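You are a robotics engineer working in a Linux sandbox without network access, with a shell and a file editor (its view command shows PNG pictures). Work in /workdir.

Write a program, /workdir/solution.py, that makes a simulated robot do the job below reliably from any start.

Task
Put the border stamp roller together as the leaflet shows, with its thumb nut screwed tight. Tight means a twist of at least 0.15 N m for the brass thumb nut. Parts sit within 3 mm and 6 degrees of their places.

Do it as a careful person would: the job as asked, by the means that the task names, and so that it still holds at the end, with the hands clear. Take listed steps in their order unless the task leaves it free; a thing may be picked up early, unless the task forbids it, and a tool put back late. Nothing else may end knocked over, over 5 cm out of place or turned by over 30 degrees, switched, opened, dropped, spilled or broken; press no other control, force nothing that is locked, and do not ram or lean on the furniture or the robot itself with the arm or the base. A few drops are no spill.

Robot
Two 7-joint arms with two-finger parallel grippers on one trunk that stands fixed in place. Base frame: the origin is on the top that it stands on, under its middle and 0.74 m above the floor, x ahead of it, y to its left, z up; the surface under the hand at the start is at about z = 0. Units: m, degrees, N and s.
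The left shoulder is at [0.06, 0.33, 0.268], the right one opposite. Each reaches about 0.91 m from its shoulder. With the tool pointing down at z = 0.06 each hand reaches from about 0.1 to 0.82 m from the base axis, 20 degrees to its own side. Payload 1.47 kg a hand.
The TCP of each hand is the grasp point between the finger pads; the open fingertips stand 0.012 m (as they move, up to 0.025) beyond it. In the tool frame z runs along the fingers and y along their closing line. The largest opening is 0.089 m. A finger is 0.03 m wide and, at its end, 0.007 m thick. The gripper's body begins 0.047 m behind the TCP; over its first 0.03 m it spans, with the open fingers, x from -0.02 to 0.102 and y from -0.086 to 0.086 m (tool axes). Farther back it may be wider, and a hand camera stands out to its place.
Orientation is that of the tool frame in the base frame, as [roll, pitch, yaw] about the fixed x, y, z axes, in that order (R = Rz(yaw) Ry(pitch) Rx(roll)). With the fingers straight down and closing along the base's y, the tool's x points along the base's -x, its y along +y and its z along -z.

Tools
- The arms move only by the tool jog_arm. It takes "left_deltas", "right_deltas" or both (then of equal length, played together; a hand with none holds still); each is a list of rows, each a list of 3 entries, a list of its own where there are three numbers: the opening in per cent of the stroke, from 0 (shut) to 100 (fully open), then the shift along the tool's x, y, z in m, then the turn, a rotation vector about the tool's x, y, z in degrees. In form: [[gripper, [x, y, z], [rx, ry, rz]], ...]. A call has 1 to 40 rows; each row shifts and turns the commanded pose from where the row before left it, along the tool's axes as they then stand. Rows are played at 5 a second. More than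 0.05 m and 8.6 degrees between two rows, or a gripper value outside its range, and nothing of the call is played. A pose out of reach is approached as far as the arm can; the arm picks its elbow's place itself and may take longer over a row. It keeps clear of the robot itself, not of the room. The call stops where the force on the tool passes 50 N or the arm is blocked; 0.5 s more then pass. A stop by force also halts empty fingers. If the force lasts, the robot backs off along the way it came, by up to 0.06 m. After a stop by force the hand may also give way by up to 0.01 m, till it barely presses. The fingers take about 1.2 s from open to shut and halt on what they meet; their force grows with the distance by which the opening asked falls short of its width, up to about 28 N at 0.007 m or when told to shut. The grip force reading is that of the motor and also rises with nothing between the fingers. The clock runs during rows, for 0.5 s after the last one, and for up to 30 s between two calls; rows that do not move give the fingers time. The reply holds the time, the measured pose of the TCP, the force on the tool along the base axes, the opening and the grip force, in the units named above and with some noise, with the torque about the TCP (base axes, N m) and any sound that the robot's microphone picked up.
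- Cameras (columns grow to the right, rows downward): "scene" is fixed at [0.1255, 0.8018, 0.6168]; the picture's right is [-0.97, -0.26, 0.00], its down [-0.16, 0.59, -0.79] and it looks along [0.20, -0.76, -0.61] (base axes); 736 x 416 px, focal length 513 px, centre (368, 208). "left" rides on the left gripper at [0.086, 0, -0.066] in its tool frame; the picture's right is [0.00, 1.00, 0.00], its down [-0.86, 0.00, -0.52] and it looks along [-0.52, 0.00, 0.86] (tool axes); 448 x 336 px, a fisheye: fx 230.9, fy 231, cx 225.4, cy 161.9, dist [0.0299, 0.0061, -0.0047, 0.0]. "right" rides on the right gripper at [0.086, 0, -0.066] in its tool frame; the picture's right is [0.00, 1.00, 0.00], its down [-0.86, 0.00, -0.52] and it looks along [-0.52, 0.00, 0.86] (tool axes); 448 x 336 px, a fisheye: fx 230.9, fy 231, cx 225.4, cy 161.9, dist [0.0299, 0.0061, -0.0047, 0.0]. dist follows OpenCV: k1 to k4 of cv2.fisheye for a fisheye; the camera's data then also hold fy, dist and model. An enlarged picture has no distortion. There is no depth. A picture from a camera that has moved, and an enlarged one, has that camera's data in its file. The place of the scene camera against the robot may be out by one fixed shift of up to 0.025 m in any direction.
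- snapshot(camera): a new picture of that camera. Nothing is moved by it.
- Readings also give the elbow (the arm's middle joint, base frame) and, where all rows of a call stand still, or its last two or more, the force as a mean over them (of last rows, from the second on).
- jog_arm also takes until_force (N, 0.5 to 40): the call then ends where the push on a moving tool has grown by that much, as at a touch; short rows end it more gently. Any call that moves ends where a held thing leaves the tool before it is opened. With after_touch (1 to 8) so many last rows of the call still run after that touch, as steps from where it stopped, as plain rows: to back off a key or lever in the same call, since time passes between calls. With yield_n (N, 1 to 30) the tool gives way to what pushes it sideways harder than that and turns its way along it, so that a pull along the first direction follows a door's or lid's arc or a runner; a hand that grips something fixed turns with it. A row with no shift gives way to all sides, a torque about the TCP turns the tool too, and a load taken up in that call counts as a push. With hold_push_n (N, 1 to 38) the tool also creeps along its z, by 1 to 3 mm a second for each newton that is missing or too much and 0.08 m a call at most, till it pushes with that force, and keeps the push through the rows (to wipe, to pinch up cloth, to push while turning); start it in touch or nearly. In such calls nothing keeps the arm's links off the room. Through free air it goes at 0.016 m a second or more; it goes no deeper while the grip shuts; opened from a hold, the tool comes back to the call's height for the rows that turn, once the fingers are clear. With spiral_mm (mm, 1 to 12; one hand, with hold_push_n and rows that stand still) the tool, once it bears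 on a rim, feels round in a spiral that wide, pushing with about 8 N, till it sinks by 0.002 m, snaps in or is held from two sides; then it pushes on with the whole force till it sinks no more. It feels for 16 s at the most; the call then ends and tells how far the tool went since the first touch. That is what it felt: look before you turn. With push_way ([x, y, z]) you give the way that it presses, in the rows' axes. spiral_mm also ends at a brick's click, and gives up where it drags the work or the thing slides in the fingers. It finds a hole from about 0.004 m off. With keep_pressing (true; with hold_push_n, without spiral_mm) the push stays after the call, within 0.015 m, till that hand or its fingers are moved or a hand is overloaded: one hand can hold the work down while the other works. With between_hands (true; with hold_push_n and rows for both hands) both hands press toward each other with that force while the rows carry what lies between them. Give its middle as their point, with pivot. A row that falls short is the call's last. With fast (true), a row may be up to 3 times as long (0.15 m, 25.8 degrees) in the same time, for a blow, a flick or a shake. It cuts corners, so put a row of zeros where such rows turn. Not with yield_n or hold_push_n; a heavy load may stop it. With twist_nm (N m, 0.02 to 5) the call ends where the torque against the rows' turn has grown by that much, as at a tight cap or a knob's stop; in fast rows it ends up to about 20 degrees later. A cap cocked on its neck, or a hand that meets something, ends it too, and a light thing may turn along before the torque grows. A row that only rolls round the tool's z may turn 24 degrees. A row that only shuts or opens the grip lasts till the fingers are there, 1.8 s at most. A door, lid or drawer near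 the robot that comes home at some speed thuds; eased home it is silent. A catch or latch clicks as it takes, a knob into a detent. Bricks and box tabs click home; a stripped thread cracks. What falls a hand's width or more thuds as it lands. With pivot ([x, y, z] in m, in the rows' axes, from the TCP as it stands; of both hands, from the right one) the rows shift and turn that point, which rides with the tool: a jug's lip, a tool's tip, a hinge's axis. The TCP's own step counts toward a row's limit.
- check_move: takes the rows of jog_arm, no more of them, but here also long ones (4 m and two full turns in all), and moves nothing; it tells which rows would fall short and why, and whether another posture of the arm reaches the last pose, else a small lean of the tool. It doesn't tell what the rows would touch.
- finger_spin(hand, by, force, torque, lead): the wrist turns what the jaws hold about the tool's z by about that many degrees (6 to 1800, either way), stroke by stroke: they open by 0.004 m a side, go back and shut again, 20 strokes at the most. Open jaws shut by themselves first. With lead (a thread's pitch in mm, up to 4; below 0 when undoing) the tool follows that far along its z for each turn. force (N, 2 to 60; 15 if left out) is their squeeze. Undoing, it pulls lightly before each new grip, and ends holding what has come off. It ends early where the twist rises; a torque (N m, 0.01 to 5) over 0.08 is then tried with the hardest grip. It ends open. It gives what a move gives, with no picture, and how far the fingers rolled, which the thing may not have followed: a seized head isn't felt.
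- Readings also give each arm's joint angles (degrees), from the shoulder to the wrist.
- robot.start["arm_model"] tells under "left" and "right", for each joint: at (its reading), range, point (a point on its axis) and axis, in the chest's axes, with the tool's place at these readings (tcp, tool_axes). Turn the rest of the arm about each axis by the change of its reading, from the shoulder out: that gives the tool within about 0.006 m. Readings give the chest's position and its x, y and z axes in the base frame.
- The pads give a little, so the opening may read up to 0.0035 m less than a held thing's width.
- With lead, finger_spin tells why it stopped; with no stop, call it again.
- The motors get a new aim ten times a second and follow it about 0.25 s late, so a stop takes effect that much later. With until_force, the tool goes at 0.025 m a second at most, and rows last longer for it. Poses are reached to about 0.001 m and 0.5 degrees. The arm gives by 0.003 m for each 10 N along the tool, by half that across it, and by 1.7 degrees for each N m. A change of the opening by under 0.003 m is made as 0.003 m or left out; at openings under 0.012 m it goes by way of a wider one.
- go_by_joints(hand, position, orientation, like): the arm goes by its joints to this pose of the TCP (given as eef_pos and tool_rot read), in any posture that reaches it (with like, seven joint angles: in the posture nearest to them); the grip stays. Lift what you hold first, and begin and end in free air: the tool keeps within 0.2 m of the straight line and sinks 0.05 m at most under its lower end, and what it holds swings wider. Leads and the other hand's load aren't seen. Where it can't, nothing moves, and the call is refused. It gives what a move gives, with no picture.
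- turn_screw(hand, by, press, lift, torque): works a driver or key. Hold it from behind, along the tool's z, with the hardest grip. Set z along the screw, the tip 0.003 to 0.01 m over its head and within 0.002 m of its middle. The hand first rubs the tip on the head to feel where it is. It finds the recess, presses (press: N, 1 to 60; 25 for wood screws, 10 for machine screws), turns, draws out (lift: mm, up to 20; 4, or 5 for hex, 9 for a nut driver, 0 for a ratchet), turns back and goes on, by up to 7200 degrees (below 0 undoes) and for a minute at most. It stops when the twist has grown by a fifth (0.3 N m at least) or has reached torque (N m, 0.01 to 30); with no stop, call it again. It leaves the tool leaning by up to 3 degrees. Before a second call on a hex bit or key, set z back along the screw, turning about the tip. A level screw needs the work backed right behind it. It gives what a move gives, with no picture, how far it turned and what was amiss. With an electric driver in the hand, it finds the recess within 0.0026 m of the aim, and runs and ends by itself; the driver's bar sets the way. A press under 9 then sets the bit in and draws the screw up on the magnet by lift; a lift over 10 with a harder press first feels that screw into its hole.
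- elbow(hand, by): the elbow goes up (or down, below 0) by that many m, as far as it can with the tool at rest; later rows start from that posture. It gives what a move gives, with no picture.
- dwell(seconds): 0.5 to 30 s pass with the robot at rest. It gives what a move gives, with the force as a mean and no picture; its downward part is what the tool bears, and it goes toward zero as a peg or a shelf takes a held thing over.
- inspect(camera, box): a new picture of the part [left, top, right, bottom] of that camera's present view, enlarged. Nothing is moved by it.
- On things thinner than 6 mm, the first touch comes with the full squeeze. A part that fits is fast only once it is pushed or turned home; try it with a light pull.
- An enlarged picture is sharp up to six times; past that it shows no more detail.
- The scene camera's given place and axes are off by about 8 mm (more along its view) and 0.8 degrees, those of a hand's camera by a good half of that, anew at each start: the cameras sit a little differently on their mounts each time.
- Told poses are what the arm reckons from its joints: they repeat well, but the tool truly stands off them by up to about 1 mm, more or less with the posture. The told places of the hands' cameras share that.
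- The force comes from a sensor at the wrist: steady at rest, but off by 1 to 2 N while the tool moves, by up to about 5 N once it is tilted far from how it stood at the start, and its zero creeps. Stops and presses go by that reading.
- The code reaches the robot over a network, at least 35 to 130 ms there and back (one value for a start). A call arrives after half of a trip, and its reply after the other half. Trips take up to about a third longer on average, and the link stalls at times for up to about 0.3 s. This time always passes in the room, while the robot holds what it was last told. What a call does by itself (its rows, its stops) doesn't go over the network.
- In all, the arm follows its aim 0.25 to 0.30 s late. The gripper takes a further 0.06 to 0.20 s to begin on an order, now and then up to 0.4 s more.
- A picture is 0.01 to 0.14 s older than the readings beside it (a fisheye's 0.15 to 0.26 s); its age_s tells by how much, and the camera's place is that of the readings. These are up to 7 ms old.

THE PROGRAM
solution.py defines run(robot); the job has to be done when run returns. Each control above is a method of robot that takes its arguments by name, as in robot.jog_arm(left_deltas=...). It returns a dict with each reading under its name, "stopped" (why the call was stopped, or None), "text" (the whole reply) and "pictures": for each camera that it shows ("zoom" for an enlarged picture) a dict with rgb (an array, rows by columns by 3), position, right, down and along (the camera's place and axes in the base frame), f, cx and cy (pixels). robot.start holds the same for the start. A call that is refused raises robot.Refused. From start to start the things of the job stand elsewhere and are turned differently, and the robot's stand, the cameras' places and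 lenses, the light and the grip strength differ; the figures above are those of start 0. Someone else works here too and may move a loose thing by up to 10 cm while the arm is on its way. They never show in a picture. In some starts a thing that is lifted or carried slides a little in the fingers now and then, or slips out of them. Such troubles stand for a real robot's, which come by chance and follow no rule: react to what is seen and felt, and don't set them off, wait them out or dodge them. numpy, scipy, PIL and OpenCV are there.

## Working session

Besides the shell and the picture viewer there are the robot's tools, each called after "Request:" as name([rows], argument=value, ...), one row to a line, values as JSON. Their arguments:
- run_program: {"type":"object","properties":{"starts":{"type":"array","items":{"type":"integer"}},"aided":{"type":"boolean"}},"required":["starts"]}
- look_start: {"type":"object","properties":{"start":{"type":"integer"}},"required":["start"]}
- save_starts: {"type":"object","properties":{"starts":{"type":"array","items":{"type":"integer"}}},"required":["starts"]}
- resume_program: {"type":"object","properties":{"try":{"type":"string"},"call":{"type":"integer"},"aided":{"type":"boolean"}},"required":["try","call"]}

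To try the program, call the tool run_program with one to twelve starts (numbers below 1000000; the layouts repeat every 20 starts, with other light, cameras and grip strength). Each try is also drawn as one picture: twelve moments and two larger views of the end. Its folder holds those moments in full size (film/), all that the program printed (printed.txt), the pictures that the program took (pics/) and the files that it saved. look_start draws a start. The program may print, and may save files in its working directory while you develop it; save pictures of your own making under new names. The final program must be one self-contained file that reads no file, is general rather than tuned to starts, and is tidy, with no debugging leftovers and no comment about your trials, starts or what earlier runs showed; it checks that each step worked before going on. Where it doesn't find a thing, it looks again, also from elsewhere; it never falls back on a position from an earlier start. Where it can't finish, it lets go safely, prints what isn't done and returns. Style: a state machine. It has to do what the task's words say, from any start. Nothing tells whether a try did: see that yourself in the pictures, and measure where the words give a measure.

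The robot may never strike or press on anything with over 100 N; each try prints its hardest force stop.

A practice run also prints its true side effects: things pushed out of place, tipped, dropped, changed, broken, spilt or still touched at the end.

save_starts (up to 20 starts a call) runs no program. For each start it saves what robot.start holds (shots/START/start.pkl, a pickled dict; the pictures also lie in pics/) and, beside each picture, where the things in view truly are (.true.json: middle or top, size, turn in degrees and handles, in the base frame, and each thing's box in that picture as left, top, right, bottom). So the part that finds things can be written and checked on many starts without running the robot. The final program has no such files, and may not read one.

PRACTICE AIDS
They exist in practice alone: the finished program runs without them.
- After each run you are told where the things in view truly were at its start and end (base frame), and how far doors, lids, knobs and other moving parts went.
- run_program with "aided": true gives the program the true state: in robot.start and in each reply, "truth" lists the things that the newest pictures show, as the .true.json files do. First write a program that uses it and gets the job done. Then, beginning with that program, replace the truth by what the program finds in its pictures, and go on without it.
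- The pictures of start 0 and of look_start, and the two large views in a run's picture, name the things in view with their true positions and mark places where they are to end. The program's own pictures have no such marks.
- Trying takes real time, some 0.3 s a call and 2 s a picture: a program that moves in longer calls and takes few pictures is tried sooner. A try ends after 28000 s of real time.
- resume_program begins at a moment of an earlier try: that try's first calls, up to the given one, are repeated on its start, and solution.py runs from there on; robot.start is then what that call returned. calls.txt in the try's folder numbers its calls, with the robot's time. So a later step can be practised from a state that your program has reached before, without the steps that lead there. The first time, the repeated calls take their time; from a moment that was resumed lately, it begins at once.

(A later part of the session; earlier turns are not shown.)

```bash
cd /workdir/dev; wc -l src/*.py y_dbg.py; cat src/a_head.py src/b_arm.py
```

```text
   68 src/a_head.py
  276 src/b_arm.py
  209 src/c_vision.py
   83 src/d_parts.py
  146 src/e_bench.py
  326 src/f_job.py
   64 y_dbg.py
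 1172 total
"""Puts the border stamp roller together as its leaflet shows and screws the thumb nut tight."""
from collections import namedtuple
from enum import Enum, auto
from functools import partial
from itertools import islice

import cv2
import numpy as np
from scipy.spatial.transform import Rotation

UP = np.array([0.0, 0.0, 1.0])


class Setback(Exception):
    """A step did not work out; the state machine decides how to go on."""


# ---------------------------------------------------------------- poses (4 x 4 matrices)

def pose(position=(0, 0, 0), turn=(0, 0, 0)):
    """The pose with this position and rotation vector (degrees)."""
    result = np.eye(4)
    result[:3, :3] = Rotation.from_rotvec(np.array(turn, float), degrees=True).as_matrix()
    result[:3, 3] = position
    return result


def flat(position, yaw):
    return pose(position, (0, 0, yaw))


def hand_pose(position, heading, lean=0.0):
    """Fingers down and the camera looking along the heading; a lean raises the camera's side."""
    return flat(position, heading) @ pose(turn=(0, 180, 0)) @ pose(turn=(0, lean, 0))


def shifted(frame, shift):
    return pose(shift) @ frame


def apply(frame, points):
    return np.asarray(points) @ frame[:3, :3].T + frame[:3, 3]


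def inverse(frame):
    return np.linalg.inv(frame)


def turn_of(frame):
    return Rotation.from_matrix(frame[:3, :3]).as_rotvec(degrees=True)


def yaw_of(frame):
    return np.degrees(np.arctan2(frame[1, 0], frame[0, 0]))


def tilt_of(frame):
    return np.degrees(np.arccos(min(1.0, abs(frame[2, 2]))))


def wrap(angle, period=360.0):
    return (angle + period / 2) % period - period / 2


def norm(vectors):
    return np.linalg.norm(vectors, axis=-1)


# ---------------------------------------------------------------- the arms

STROKE = 0.089
SIDE_WALL_Y, BACK_WALL_X = -0.45, 0.68
LEAFLET_SLOPE, LEAFLET_TOP, LEAFLET_HALF_WIDTH = np.radians(56), 0.27, 0.21
CRUISE_Z = 0.088

# Balls that wrap an arm at zero joint angles: link, x, outward y, z from the shoulder, radius.
ARM_BALLS = np.array([
    [0, 0, 0, -.25, .065], [0, 0, 0, -.19, .052], [0, 0, 0, -.13, .05], [1, 0, 0, -.06, .05],
    [2, 0, -.08, 0, .052], [2, 0, 0, 0, .052], [2, 0, -.08, .115, .05], [2, 0, 0, .115, .05],
    [2, 0, 0, .19, .048], [3, .052, 0, .293, .052], [4, .052, .09, .293, .05],
    [4, -.025, .085, .39, .048], [4, -.025, 0, .39, .048], [5, -.025, 0, .48, .045],
    [5, -.025, .06, .56, .032], [5, -.025, .07, .636, .042], [6, -.025, 0, .636, .045],
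    [6, -.101, 0, .61, .042], [6, -.101, 0, .70, .042], [7, -.101, 0, .78, .044],
    [7, -.101, .052, .825, .032], [7, -.101, -.052, .825, .032], [7, -.187, 0, .816, .022],
    [7, -.101, .028, .875, .02], [7, -.101, -.028, .875, .02]])
BALL_LINK, BALL_RADIUS = ARM_BALLS[:, 0].astype(int), ARM_BALLS[:, 4]


def tip_reach(opening):
    """How far the fingertips, which swing on links, stand beyond the TCP."""
    return np.sqrt(0.055 ** 2 - (0.0355 - (STROKE - opening) / 2) ** 2) - 0.03


def ball_gap(first, first_radius, second, second_radius):
    """The least gap between two sets of balls, for each posture."""
    square = ((first ** 2).sum(-1)[:, :, None] + (second ** 2).sum(-1)[:, None]
              - 2 * first @ second.transpose(0, 2, 1))
    return (np.sqrt(np.abs(square)) - first_radius[:, None] - second_radius).min((1, 2))


class Chain:
    """Kinematics of one arm, for many postures (rows of joint angles in radians) at once."""

    def __init__(self, model, chest):
        self.low, self.high = np.radians(model["range"]).T
        self.points = np.array(model["point"]) + chest
        self.axes = np.array(model["axis"]) / norm(model["axis"])[:, None]
        self.tool = pose(np.array(model["tcp"]) + chest)
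        self.tool[:3, :3] = Rotation.from_matrix(np.transpose(model["tool_axes"])).as_matrix()
        links = self.links(-np.radians([model["at"]]))
        points, axes = self.joints(links)
        self.points, self.axes, self.tool = points[0], axes[0], links[0, 7] @ self.tool
        self.ball_centres = self.points[0] + ARM_BALLS[:, 1:4] * [1, np.sign(self.points[0, 1]), 1]

    def links(self, postures):
        frames = np.tile(np.eye(4), (len(postures), 8, 1, 1))
        for k in range(7):
            turn = Rotation.from_rotvec(postures[:, k, None] * self.axes[k]).as_matrix()
            frames[:, k + 1, :3, :3] = turn
            frames[:, k + 1, :3, 3] = self.points[k] - turn @ self.points[k]
            frames[:, k + 1] = frames[:, k] @ frames[:, k + 1]
        return frames

    def joints(self, links):
        turns = links[:, :7, :3, :3]
        return (np.einsum("nkij,kj->nki", turns, self.points) + links[:, :7, :3, 3],
                np.einsum("nkij,kj->nki", turns, self.axes))

    def tools(self, postures):
        return self.links(postures)[:, 7] @ self.tool

    def balls(self, postures):
        links = self.links(postures)[:, BALL_LINK]
        return np.einsum("nkij,kj->nki", links[..., :3, :3], self.ball_centres) + links[..., :3, 3]

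    def solve(self, goals, postures):
        """Postures for the goal poses, found from the given ones, and whether each reaches."""
        for _ in range(30):
            links = self.links(postures)
            tools = links[:, 7] @ self.tool
            points, axes = self.joints(links)
            turn = goals[..., :3, :3] @ tools[:, :3, :3].transpose(0, 2, 1)
            error = np.hstack([goals[..., :3, 3] - tools[:, :3, 3],
                               0.25 * Rotation.from_matrix(turn).as_rotvec()])
            if norm(error).max() < 1e-4:
                break
            rates = np.concatenate([np.cross(axes, tools[:, None, :3, 3] - points), 0.25 * axes], 2)
            damped = rates.transpose(0, 2, 1) @ rates + 1e-4 * np.eye(6)
            step = (rates @ np.linalg.solve(damped, error[..., None]))[..., 0]
            step /= np.maximum(1, np.abs(step).max(1, keepdims=True) / 0.4)
            postures = np.clip(postures + step, self.low + 0.05, self.high - 0.05)
        return postures, norm(error) < 5e-4


class Arm:
    """One arm: its readings, the choice of its postures and its moves."""

    def __init__(self, cell, side):
        self.cell, self.side = cell, side
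        self.chain = Chain(cell.robot.start["arm_model"][side], cell.robot.start["chest position"])
        self.other = None
        self.opening, self.aim = STROKE, self.pose
        self.random = np.random.default_rng(0)
        self.camera = Camera(self)

    def reading(self, name):
        return np.array(self.cell.readings[f"{self.side}_{name}"], float)

    @property
    def pose(self):
        turn = Rotation.from_euler("xyz", self.reading("tool_rot"), degrees=True)
        return pose(self.reading("eef_pos"), turn.as_rotvec(degrees=True))

    @property
    def posture(self):
        return np.radians(self.reading("joint angles"))

    @property
    def width(self):
        return float(self.reading("gripper_width"))

    def clearance(self, postures):
        """The least gap to the walls, the leaflet, the trunk, the other arm and the arm itself."""
        balls, radius = self.chain.balls(postures), BALL_RADIUS
        x, y, z = balls.transpose(2, 0, 1)
        beyond, aside, _ = apply(inverse(self.cell.leaflet_foot), balls).transpose(2, 0, 1)
        leaflet = np.max([z * np.cos(LEAFLET_SLOPE) - beyond * np.sin(LEAFLET_SLOPE), z - LEAFLET_TOP,
                          np.abs(aside) - LEAFLET_HALF_WIDTH], 0)
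        trunk = np.hypot(x, y) - np.where(z < 0.14, 0.1, 0.05)
        table = np.where((BALL_LINK > 1) & (BALL_LINK < 7), z - 0.06, 1.0)
        room = np.min([y - SIDE_WALL_Y, BACK_WALL_X - x, leaflet, trunk, table], 0) - radius
        lower, upper = BALL_LINK <= 2, BALL_LINK >= 5
        other = self.other.chain.balls(self.other.posture[None])
        return np.min([room[:, BALL_LINK > 1].min(1), ball_gap(balls, radius, other, radius) - 0.012,
                       ball_gap(balls[:, lower], radius[lower], balls[:, upper], radius[upper])], 0)

    def discomfort(self, postures):
        """Grows near obstacles, joint limits and the wrist's singularity, and with a low elbow."""
        gap = self.clearance(postures)
        margin = np.minimum(postures - self.chain.low, self.chain.high - postures)
        cost = (np.clip(1 - gap / 0.04, 0, None) ** 2 * 8
                + (np.clip(1 - margin / np.radians([30, 30, 30, 20, 30, 30, 40]), 0, None) ** 2).sum(1) * 6
                + np.clip(1 - np.abs(postures[:, 5]) / 0.5, 0, None) ** 2 * 6
                + 0.5 * postures[:, 1] ** 2 + 0.3 * postures[:, 2] ** 2 + 1.5 * (postures[:, 5] < 0))
        return np.where(gap > 0.004, cost, np.inf)

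    def choose(self, options, costs):
        """Picks one of the options, each a run of nearby poses; returns its index and first posture."""
        options, now = np.array(options), self.posture
        count = max(24, 240 // len(options))
        index = np.repeat(np.arange(len(options)), count)
        reach = options[index, 0, :3, 3] - self.chain.points[0]
        seeds = self.random.normal([0, 0, 0, 2.4, 0, 0.8, 0], [0.3, 0.4, 0.7, 0.3, 0.3, 0.2, 1.5], (len(index), 7))
        seeds[:, 0] += np.arctan2(reach[:, 1], reach[:, 0]) * self.chain.axes[0, 2] - seeds[:, 2]
        seeds[1::2, 4:6] = self.random.choice([-2.6, 2.6], (len(index) // 2, 1)) * [1, 0] + [0, -0.7]
        seeds[::count] = now
        cost, postures, first = np.broadcast_to(costs, len(options))[index].astype(float), seeds, None
        for step in range(options.shape[1]):
            before = postures
            postures, reached = self.chain.solve(options[index, step], before)
            first = postures if first is None else first
            steady = step == 0 or np.abs(postures - before).max(1) < 1.0
            cost += np.where(reached & steady, self.discomfort(postures) / options.shape[1], np.inf)
        cost += 0.25 * norm((first - now) * [1, 1, 1, 1, 1, 1, 0.4]) + 2 * (first[:, 5] * now[5] < 0)
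        best = np.argmin(cost)
        if not np.isfinite(cost[best]):
            raise Setback(f"the {self.side} arm has no clear posture for the place")
        return index[best], first[best]

    def plain_way(self, goal):
        """The straight way to a posture: that of the hand where there is one, else in joint angles."""
        way = np.linspace(self.posture, goal, 17)
        tools = self.chain.tools(way)
        upright = [hand_pose((0, 0, 0), yaw_of(tool) + 180) for tool in tools]
        leans = np.linspace(*(turn_of(inverse(upright[k]) @ tools[k]) for k in (0, -1)), len(way))
        positions = np.linspace(tools[0, :3, 3], tools[-1, :3, 3], len(way))
        goals = [shifted(hand @ pose(turn=lean), position) for hand, lean, position in zip(upright, leans, positions)]
        straight, reached = self.chain.solve(np.array(goals), way)
        return straight if reached.all() and np.abs(np.diff(straight, 2, 0)).max() < 0.2 else way

    def route(self, goal):
        """A clear way to a posture: the plain one, bent where need be and kept low."""
        plain = self.plain_way(goal)
        share, length = np.linspace(0, 1, len(plain))[:, None], np.abs(goal - plain[0]).max()
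        waves = np.hstack([np.sin(np.pi * share), np.sin(2 * np.pi * share)])
        gap_ends, z_ends = self.clearance(plain[[0, -1]]), self.chain.tools(plain[[0, -1]])[:, 2, 3]
        gap_needed = np.minimum(0.025, (gap_ends - 0.004 + 0.03 * length * np.abs(share - [0, 1])).min(1))
        z_needed = min(CRUISE_Z, *z_ends) - 0.006
        bends, spread = np.zeros((1, 2, 7)), 0.1 + 0.1 * length
        for attempt in range(16):
            ways = np.clip(plain + waves @ bends, self.chain.low, self.chain.high)
            heights = self.chain.tools(ways.reshape(-1, 7))[:, 2, 3].reshape(len(ways), -1)
            gaps = self.clearance(ways.reshape(-1, 7)).reshape(len(ways), -1)
            lack = (np.clip(gap_needed - gaps, 0, None) + np.clip(z_needed - heights, 0, None)).sum(1)
            climb = np.clip(heights.max(1) - z_ends.max(), 0, None)
            order = np.argsort(lack + 0.1 * climb + 0.002 * np.sqrt((bends ** 2).sum((1, 2))))
            if lack[order[0]] < 0.002 and (climb[order[0]] < 0.02 or attempt > 9):
                return ways[order[0]]
            tries = bends[order[:8]].mean(0) + spread * self.random.normal(size=(100, 2, 7)) * [[1], [0.4]]
            bends, spread = np.concatenate([bends[order[:1]], tries]), spread * 0.8
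        raise Setback(f"the {self.side} arm has no clear way")

    def visit(self, options, costs=0.0):
        """Travels to the start of the best option, in hops that stay on the planned way."""
        choice, goal = self.choose(options, costs)
        way = self.route(goal)
        while len(way) > 1:
            hop = max(k for k in range(1, len(way)) if k == 1 or self.is_straight(way[:k + 1]))
            way = way[hop:]
            self.aim = self.chain.tools(way[:1])[0]
            angles = Rotation.from_matrix(self.aim[:3, :3]).as_euler("xyz", degrees=True)
            reply = self.cell.call("go_by_joints", hand=self.side, position=self.aim[:3, 3].tolist(),
                                   orientation=angles.tolist(), like=np.degrees(way[0]).tolist())
            if reply["stopped"]:
                raise Setback(reply["stopped"])
        return choice

    def is_straight(self, way):
        chord = np.linspace(way[0], way[-1], len(way))
        on_way, on_chord = self.chain.tools(way)[:, :3, 3], self.chain.tools(chord)[:, :3, 3]
        line = np.linspace(on_way[0], on_way[-1], len(way))
        return norm(on_way - on_chord).max() < 0.006 and norm(on_way - line).max() < 0.04

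    def is_at(self, goal, distance=0.003, angle=2.0):
        miss = inverse(self.pose) @ goal
        return norm(miss[:3, 3]) < distance and norm(turn_of(miss)) < angle

    def jog(self, steps, **options):
        """Plays steps of shift and turn; returns why they were stopped, if they were."""
        rows = [[100 * self.opening / STROKE, list(map(float, shift)), list(map(float, turn))]
                for shift, turn in steps]
        return self.cell.call("jog_arm", **{f"{self.side}_deltas": rows}, **options)["stopped"]

    def approach(self, goal, step, **options):
        """Moves in a straight line, reckoned from the last aim, on which the rows build."""
        change = inverse(self.aim if self.is_at(self.aim, 0.002, 1.0) else self.pose) @ goal
        shift, turn = change[:3, 3], turn_of(change)
        count = int(np.clip(np.ceil(max(norm(shift) / step, norm(turn) / 7)), 1, 40))
        stopped = self.jog([(apply(pose(turn=-turn * k / count), shift / count), turn / count)
                            for k in range(count)], **options)
        self.aim = self.pose if stopped else goal
        return stopped

    def move(self, goal, step=0.025, **options):
        """A move that has to arrive."""
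        stopped = self.approach(goal, step, **options)
        if stopped or not self.is_at(goal, 0.006, 3.0):
            raise Setback(f"the {self.side} hand did not arrive: {stopped or 'out of reach'}")

    def rise(self, height=CRUISE_Z):
        if self.pose[2, 3] < height - 0.002:
            self.move(shifted(self.pose, UP * (height - self.pose[2, 3])), 0.008)

    def settle(self):
        if not self.cell.at_rest:
            self.cell.call("dwell", seconds=0.6)

    def set_fingers(self, opening):
        self.opening = float(np.clip(opening, 0, STROKE))
        self.jog([((0, 0, 0), (0, 0, 0))])

    def holds(self, width):
        return self.opening == 0 and abs(self.width - width) < 0.004


class Cell:
    """The robot, its latest readings and the leaflet that its arms have to keep clear of."""

    def __init__(self, robot):
        self.robot, self.readings, self.at_rest = robot, dict(robot.start), False
        self.leaflet_foot = flat((0.36, 0.08, 0), 0)
        self.left, self.right = Arm(self, "left"), Arm(self, "right")
        self.left.other, self.right.other = self.right, self.left

    def call(self, control, **arguments):
        try:
            reply = getattr(self.robot, control)(**arguments)
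        except self.robot.Refused as refusal:
            raise Setback(f"{control} was refused: {refusal}") from refusal
        self.readings.update(reply)
        self.at_rest = control in ("dwell", "snapshot", "inspect")
        return reply
```

```bash
cd /workdir/dev; cat src/f_job.py; cat y_dbg.py
```

```text
# ---------------------------------------------------------------- the job

TIGHT_NM, SCREW_NM = 0.15, 0.22
TOUCH_N, EASE_N = 4.0, 3.0
MOST_SETBACKS = 16
LOOKOUTS = [hand_pose((0.27, 0.08, 0.36), 0), hand_pose((0.30, -0.10, 0.32), -15),
            hand_pose((0.36, 0.28, 0.33), 20), hand_pose((0.22, 0.12, 0.26), 0)]
RIGHT_RESTS = [[hand_pose((0.35, -0.3, 0.55), heading)] for heading in (-90, -60, -30)]


class State(Enum):
    PREPARE = auto()
    SURVEY = auto()
    ARRANGE = auto()
    FETCH = auto()
    FIT = auto()
    CHECK = auto()
    HOLD = auto()
    SCREW = auto()
    LEAVE = auto()
    RECOVER = auto()
    SET_DOWN = auto()
    GIVE_UP = auto()
    END = auto()


def grip_on(part, place, heading):
    """Where the hand stands to take a part that lies at the place."""
    fingertips = max(place[2, 3] + part.tip, 0.0012)
    return hand_pose((*place[:2, 3], fingertips + tip_reach(part.width)), heading)


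def at_height(frame, z):
    return shifted(frame, UP * (z - frame[2, 3]))


class Job:
    """The state machine: each state's method does its step, checks it and names the next state."""

    def __init__(self, robot):
        self.cell = Cell(robot)
        self.left, self.right = self.cell.left, self.cell.right
        self.bench = Bench(self.cell)
        self.held = None  # the pose of the next part in the left hand's frame, while it is carried
        self.tight, self.setbacks, self.tries_with_grip = False, 0, 0

    @property
    def part(self):
        return PARTS[min(self.bench.fitted, len(PARTS) - 1)]

    def run(self):
        state = State.PREPARE
        while state is not State.END:
            try:
                state = getattr(self, state.name.lower())()
            except Setback as setback:
                print(f"{state.name.capitalize()}: {setback}.")
                self.setbacks += 1
                state = State.RECOVER if self.setbacks < MOST_SETBACKS else State.GIVE_UP

    # ------------------------------------------------------------ steps that the states share

    def stand_off(self):
        """Brings the left camera straight over the roller; returns the hand's heading."""
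        handle = self.bench.handle
        headings = [yaw_of(handle), yaw_of(handle) + 180]
        tops = [hand_pose((*(handle @ self.part.seat)[:2, 3], CRUISE_Z), heading) for heading in headings]
        options = [[top @ pose((-0.07, 0, 0)), top, at_height(top, self.part.seat[2, 3] + 0.025)] for top in tops]
        return headings[self.left.visit(options)]

    def measure_roller(self):
        fit = self.bench.sight_roller(self.bench.handle, 7)
        if fit.support < 0.45:
            self.bench.handle = None
            raise Setback("the roller is not where it was")
        self.bench.handle = fit.pose

    def measure_part(self, guess, spread):
        fit = self.bench.sight_part(self.part, guess, spread)
        if fit.support < 0.45:
            raise Setback(f"the {self.part.name} is not where it should be")
        return fit.pose

    def shut(self, arm, width, name):
        arm.set_fingers(0)
        if not arm.holds(width):
            raise Setback(f"the {arm.side} hand has no proper hold of the {name}")

    # ------------------------------------------------------------ the states

    def prepare(self):
        self.right.visit(RIGHT_RESTS)
        self.left.set_fingers(STROKE)
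        self.left.visit([[LOOKOUTS[self.setbacks % len(LOOKOUTS)]]])
        self.left.camera.calibrate()
        return State.SURVEY

    def survey(self):
        """Finds the roller and the next part, from one lookout after another."""
        bench, wanted = self.bench, ()
        bench.handle = None
        if self.held is None:
            bench.loose, wanted = {}, PARTS[bench.fitted:]
            self.left.set_fingers(STROKE)
        for lookout in LOOKOUTS:
            self.left.visit([[lookout]])
            plan = Plan(self.left.camera.wide())
            if lookout is LOOKOUTS[0]:
                bench.find_fixtures(plan)
            if bench.find_roller_and(wanted, plan):
                break
        else:
            raise Setback(f"the {'handle' if bench.handle is None else self.part.name} is not to be seen")
        if self.held is not None:
            return State.FIT
        if wanted and bench.is_on_axle(self.part, bench.loose[self.part.name]):
            return State.CHECK
        points = bench.obstacles()
        if bench.work_room(bench.handle, points) < min(0, bench.work_room(bench.best_workplace(), points) - 0.012):
            return State.ARRANGE
        return State.FETCH if wanted else State.HOLD

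    def arrange(self):
        """Carries the handle by its block to where both arms can work on it."""
        arm, bench, target = self.left, self.bench, self.bench.best_workplace()
        turning_place = (min(0.3, self.cell.leaflet_foot[0, 3] - 0.13), 0.1, 0)

        def way(side, spin):
            first, last = (place @ hand_pose((PIN_X, 0, 0.032), side) for place in (bench.handle, target))
            turn = wrap(yaw_of(last) - yaw_of(first) - spin) + spin
            middle = [hand_pose(turning_place, yaw_of(bench.handle) + side + turn * k / 6) for k in range(7)]
            return [at_height(first, CRUISE_Z), first, *(at_height(top, 0.06) for top in (first, *middle, last)), last]

        choices = [(side, spin) for side in (0, 180) for spin in (-110, 110)]
        choice = choices[arm.visit([way(*choice) for choice in choices])]
        arm.set_fingers(BLOCK_WIDTH + 0.02)
        self.measure_roller()
        above, grip, *carry, down = way(*choice)
        arm.move(above)
        arm.move(grip, 0.005, until_force=TOUCH_N)
        self.shut(arm, BLOCK_WIDTH, "handle")
        for waypoint in carry:
            arm.move(waypoint, 0.012)
        arm.approach(shifted(down, -0.002 * UP), 0.003, until_force=TOUCH_N)
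        arm.set_fingers(BLOCK_WIDTH + 0.02)
        arm.rise()
        return State.SURVEY

    def fetch(self):
        """Takes the next part with the fingers clear of its neighbours."""
        arm, part = self.left, self.part
        place, opening = self.bench.loose[part.name], part.width + 0.016
        headings = yaw_of(place) + np.arange(0, 360, 180 if part is PLATE else 15)
        room = self.bench.finger_room(part, place, headings, opening)
        grips = [grip_on(part, place, heading) for heading in headings]
        heading = headings[arm.visit([[at_height(grip, CRUISE_Z), grip] for grip in grips],
                                     np.clip(1 - room / 0.012, 0, None) ** 2 * 10)]
        arm.set_fingers(opening)
        for spread in ((8, 8, 6, 0.3, 0.3), (3, 3, 2, 0.3, 0.3)):
            place = self.measure_part(place, spread)
            heading += wrap(yaw_of(place) - heading, 180) if part is PLATE else 0
            grip = grip_on(part, place, heading)
            if not arm.is_at(grip, 0.01, 10):
                arm.move(at_height(grip, arm.pose[2, 3]))
            arm.move(grip, 0.005, until_force=TOUCH_N)
        self.shut(arm, part.width, part.name)
        self.held, self.tries_with_grip = pose(apply(inverse(arm.pose), place[:3, 3]), (0, 180, 0)), 0
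        arm.move(shifted(grip, 0.012 * UP), 0.004)
        arm.rise()
        return State.FIT

    def fit(self):
        """Lowers the held part onto the axle or stud and lets go once it is down."""
        arm, part = self.left, self.part
        heading = self.stand_off()
        self.measure_roller()
        seat = self.bench.handle @ part.seat
        arm.move(hand_pose((*seat[:2, 3], CRUISE_Z), heading))
        if not arm.holds(part.width):
            raise Setback(f"the {part.name} has left the fingers")
        self.tries_with_grip += 1
        self.held = inverse(arm.pose) @ self.measure_part(arm.pose @ self.held, (6, 2, 8, 3, 15))
        goal = self.seated_hand(seat)
        arm.move(shifted(goal, UP * (STUD_TOP + 0.003 - seat[2, 3])), 0.005)
        arm.approach(shifted(goal, -0.001 * UP), 0.001, until_force=TOUCH_N)
        gaps = [np.inf, (arm.pose - goal)[2, 3]]
        while arm.holds(part.width) and gaps[-1] > 0.0025:
            if gaps[-1] > gaps[-2] - 0.001:
                raise Setback(f"the {part.name} does not go down")
            self.ease_down(gaps[-1])
            gaps.append((arm.pose - goal)[2, 3])
        arm.set_fingers(part.width + 0.014)
        self.held = None
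        arm.rise()
        return State.CHECK

    def seated_hand(self, seat):
        """Where the hand stands when the held part lies on its seat."""
        hand, part = self.left.pose, self.left.pose @ self.held
        turn = wrap(yaw_of(seat) - yaw_of(part), 180) if self.part is PLATE else 0
        if tilt_of(part) > 2:
            return flat(seat[:3, 3], yaw_of(part) + turn) @ inverse(self.held)
        upright = hand_pose((0, 0, 0), yaw_of(hand) + 180 + turn)
        return shifted(upright, seat[:3, 3] - apply(upright, self.held[:3, 3]))

    def ease_down(self, gap):
        """Twists a part that has caught to and fro about the axle under a light push."""
        angle = 8 if self.part is not PLATE else 3 if gap > 0.011 else 1
        axle = apply(inverse(self.left.pose), (*self.bench.handle[:2, 3], self.part.seat[2, 3] + gap))
        self.left.jog([((0, 0, 0), (0, 0, sign * angle)) for sign in (1, -1, -1, 1) * 5], hold_push_n=EASE_N,
                      pivot=(axle if self.part is PLATE else self.held[:3, 3]).tolist())

    def check(self):
        """Looks whether the part that was let go lies on its seat."""
        bench, part = self.bench, self.part
        self.stand_off()
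        place = self.measure_part(shifted(bench.handle @ part.seat, 0.006 * UP), (5, 5, 14, 2, 2))
        bench.fitted += 1
        fit = bench.sight_roller(bench.handle, 5)
        miss = inverse(fit.pose @ part.seat) @ place
        if fit.support < 0.45 or norm(miss[:2, 3]) > 0.002 or miss[2, 3] > 0.0035:
            bench.fitted -= 1
            bench.loose[part.name] = place
            self.setbacks += 1
            return State.FETCH if self.setbacks < MOST_SETBACKS else State.GIVE_UP
        bench.handle = fit.pose
        print(f"The {part.name} is on.")
        return State.HOLD if part is NUT else State.SURVEY

    def hold(self):
        """The right hand takes the end of the grip, leaning away from the left one over the nut."""
        arm, handle, grip = self.right, self.bench.handle, hand_pose((0.15, 0, 0.028), 180, -20)
        self.left.set_fingers(NUT.width + 0.014)
        self.left.visit([[handle @ hand_pose(UP * z, side) for z in (CRUISE_Z + 0.01, 0.064)] for side in (0, 180)],
                        [0, 3])
        self.measure_roller()
        arm.set_fingers(GRIP_WIDTH + 0.024)
        arm.visit([[shifted(self.bench.handle @ grip, UP * z) for z in (0.06, 0)]])
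        self.measure_roller()
        arm.move(self.bench.handle @ grip, 0.005, until_force=TOUCH_N + 2)
        self.shut(arm, GRIP_WIDTH, "grip")
        return State.SCREW

    def screw(self):
        """Spins the nut down the stud and proves the twist that it then bears."""
        arm = self.left
        grip = grip_on(NUT, self.measure_nut(), yaw_of(arm.pose) + 180)
        arm.move(at_height(grip, CRUISE_Z))
        arm.move(grip, 0.005, until_force=TOUCH_N)
        for _ in range(5):
            reply = self.cell.call("finger_spin", hand="left", by=900, lead=THREAD_PITCH_MM, torque=SCREW_NM)
            if reply["stopped"]:
                break
        self.shut(arm, NUT.width, NUT.name)
        rest = arm.reading("ft_torque")[2]
        arm.jog([((0, 0, 0), (0, 0, 1))] * 10, twist_nm=SCREW_NM)
        twist = abs(arm.reading("ft_torque")[2] - rest)
        arm.set_fingers(NUT.width + 0.014)
        arm.rise(CRUISE_Z + 0.01)
        if twist < TIGHT_NM or self.measure_nut()[2, 3] > NUT_HOME + 0.002:
            raise Setback("the thumb nut is not tight on the plate")
        self.tight = True
        return State.LEAVE

    def measure_nut(self):
        self.measure_roller()
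        return self.measure_part(at_height(self.bench.handle, 0.04), (1.5, 1.5, 6, 1, 1))

    def leave(self):
        self.right.set_fingers(GRIP_WIDTH + 0.024)
        self.right.rise(0.15)
        self.left.rise(0.2)
        print("The roller is together and its thumb nut is tight.")
        return State.END

    def recover(self):
        """Frees both hands, save from a part that is still held, so that the job can be taken up again."""
        if not self.left.holds(self.part.width):
            self.held = None
        if self.held is None:
            self.let_go(self.left)
        self.left.rise()
        if not any(self.right.is_at(rest) for rest, in RIGHT_RESTS):
            self.let_go(self.right)
            self.right.rise()
            self.right.visit(RIGHT_RESTS)
        if self.tight:
            return State.LEAVE
        if self.held is not None and self.bench.handle is not None:
            return State.FIT if self.tries_with_grip < 2 else State.SET_DOWN
        return State.SURVEY if self.left.camera.calibrated else State.PREPARE

    def set_down(self):
        """Lays the held part on the bare table, to be taken anew."""
        place = self.bench.free_place()
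        self.left.visit([[hand_pose((*place[:2, 3], z), heading) for z in (CRUISE_Z, 0.025)]
                         for heading in range(0, 360, 30)])
        self.let_go(self.left)
        self.held = None
        self.left.rise()
        return State.SURVEY

    def let_go(self, arm):
        """Opens the fingers, having lowered what they carry until it rests on something."""
        if arm is self.left and arm.opening == 0 and arm.width > 0.016:
            arm.approach(at_height(arm.pose, 0.02), 0.002, until_force=TOUCH_N)
        arm.set_fingers(max(arm.opening, arm.width + 0.016 * (arm.opening == 0), 0.036))

    def give_up(self):
        steps = [self.set_down] if self.held is not None and self.bench.handle is not None else []
        for arm in (self.left, self.right):
            steps += [partial(self.let_go, arm), partial(arm.rise, 0.15)]
        for step in steps:
            try:
                step()
            except Setback as setback:
                print(f"Letting go: {setback}.")
        undone = [f"the {part.name} is not on" for part in PARTS[self.bench.fitted:]]
        print("Not done: " + ", ".join(undone + ["the thumb nut is not tight"]) + ".")
        return State.END


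def run(robot):
    Job(robot).run()


import pickle
np.set_printoptions(precision=2,suppress=True,linewidth=220)
import builtins
def note(*a):
    with open('dbg.txt','a') as f: builtins.print(*a,file=f)
def print(*a): note(*a); builtins.print(*a) if not str(a[0]).startswith((' ','[','The ')) or 'together' in a[0] else None
LOG=[]; J=None; TRUE={}
NAMES={'pink wheel':'pink stamp wheel','teal wheel':'teal stamp wheel','spacer':'black spacer','side plate':'steel side plate','thumb nut':'brass thumb nut'}
def off(F): return np.r_[F[:3,3]*1e3,turn_of(F)].round(1)
def where(F): return np.r_[F[:3,3]*1e3,yaw_of(F),tilt_of(F)].round(1)
def draw(view,outline,fit,text=''):
    im=view.lens['rgb'].copy()
    e=outline(apply(inverse(fit.pose),view.camera[:3,3])); p,n=view.trace(e,fit.pose[None]); m,ok=view.edge_offsets(p[0],n[0],e[:,6:],3)
    for q,mm,o in zip(p[0],m,ok):
        if abs(q).max()<5000: cv2.circle(im,tuple(q.round().astype(int)),1,(0,255,0) if o and abs(mm)<1 else (255,0,0),-1)
    cv2.putText(im,f'{text} {fit.support:.2f}',(4,16),0,.55,(0,0,255),2)
    return im
_match=match
def match(views,outline,guess,spread):
    f=_match(views,outline,guess,spread); name=next((p.name for p in PARTS if p.outline is outline),'fingers' if outline is finger_outline else 'roller')
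    LOG.append(dict(tag=name,pic=views[0].lens,camera=views[0].camera,pose=f.pose,support=f.support,guess=guess,spread=spread,fitted=J.bench.fitted,state=J.now,hand=J.left.pose))
    cv2.imwrite(f'v{len(LOG):03d}.jpg',draw(views[0],outline,f,f'{len(LOG)} {name}')[...,::-1])
    t=TRUE.get(NAMES.get(name)); extra=''
    if t: extra=f" true {np.array(t['centre'])*1e3-[0,0,next(p.height for p in PARTS if p.name==name)*500]} {t['yaw']} {t['tilt']}"
    print(f'    v{len(LOG)} {name} {f.support:.2f} at',where(f.pose),'d',off(inverse(guess)@f.pose)[[0,1,2,5]],extra)
    return f
_call=Cell.call
def call(self,control,**a):
    r=_call(self,control,**a)
    for t in r.get('truth',[]) or []: TRUE[t['name']]=t
    if control in('jog_arm','finger_spin') or r.get('stopped'):
        side=a.get('hand') or ('left' if 'left_deltas' in a else 'right'); arm=getattr(self,side); rows=a.get(side+'_deltas',[])
        opt={k:v for k,v in a.items() if 'deltas' not in k and k not in('hand','pivot','position','orientation','like')}
        if opt and len(rows)!=1 or r.get('stopped') or len(rows)==1 and rows[0][0]==0 and not np.any(rows[0][1]):
            print(f"      [{r['time_s']:.0f}] {side} {control} {len(rows)} {opt}",where(arm.pose),'F',arm.reading('contact_force'),'Tz',arm.reading('ft_torque')[2],'w',round(arm.width*1e3,1),(r.get('stopped') or '')[:70].replace('the force on the tool changed by as much as','FORCE'),r.get('fingers rolled',''))
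    for l in r['text'].split('\n'):
        if l.startswith(('sound','heard','micro')): print('      SOUND',l)
    return r
Cell.call=call
def _wrap(name):
    f=getattr(Job,name)
    def g(self):
        self.now=name; print(f"[{self.cell.readings['time_s']:.0f}] {name.upper()} fitted={self.bench.fitted}"); return f(self)
    setattr(Job,name,g)
for s in State:
    if s is not State.END: _wrap(s.name.lower())
_seated=Job.seated_hand
def seated(self,seat):
    print('    held',off(pose(turn=(0,180,0))@self.held@flat((0,0,0),-yaw_of(pose(turn=(0,180,0))@self.held)))); return _seated(self,seat)
Job.seated_hand=seated
_approach=Arm.approach
def approach(self,goal,step,**o):
    s=_approach(self,goal,step,**o)
    if J.now=='fit' and J.held is not None and step<=.005 and J.bench.handle is not None:
        e=inverse(J.bench.handle@J.part.seat)@self.pose@J.held; print('      rel seat',np.r_[e[:3,3]*1e3,wrap(yaw_of(e),180)],'aim err',(self.pose-goal)[:3,3]*1e3)
    return s
Arm.approach=approach
def run(robot):
    global J
    LOG.clear(); TRUE.clear(); J=Job(robot)
    try: J.run()
    finally: pickle.dump(LOG,open('log.pkl','wb'))
```

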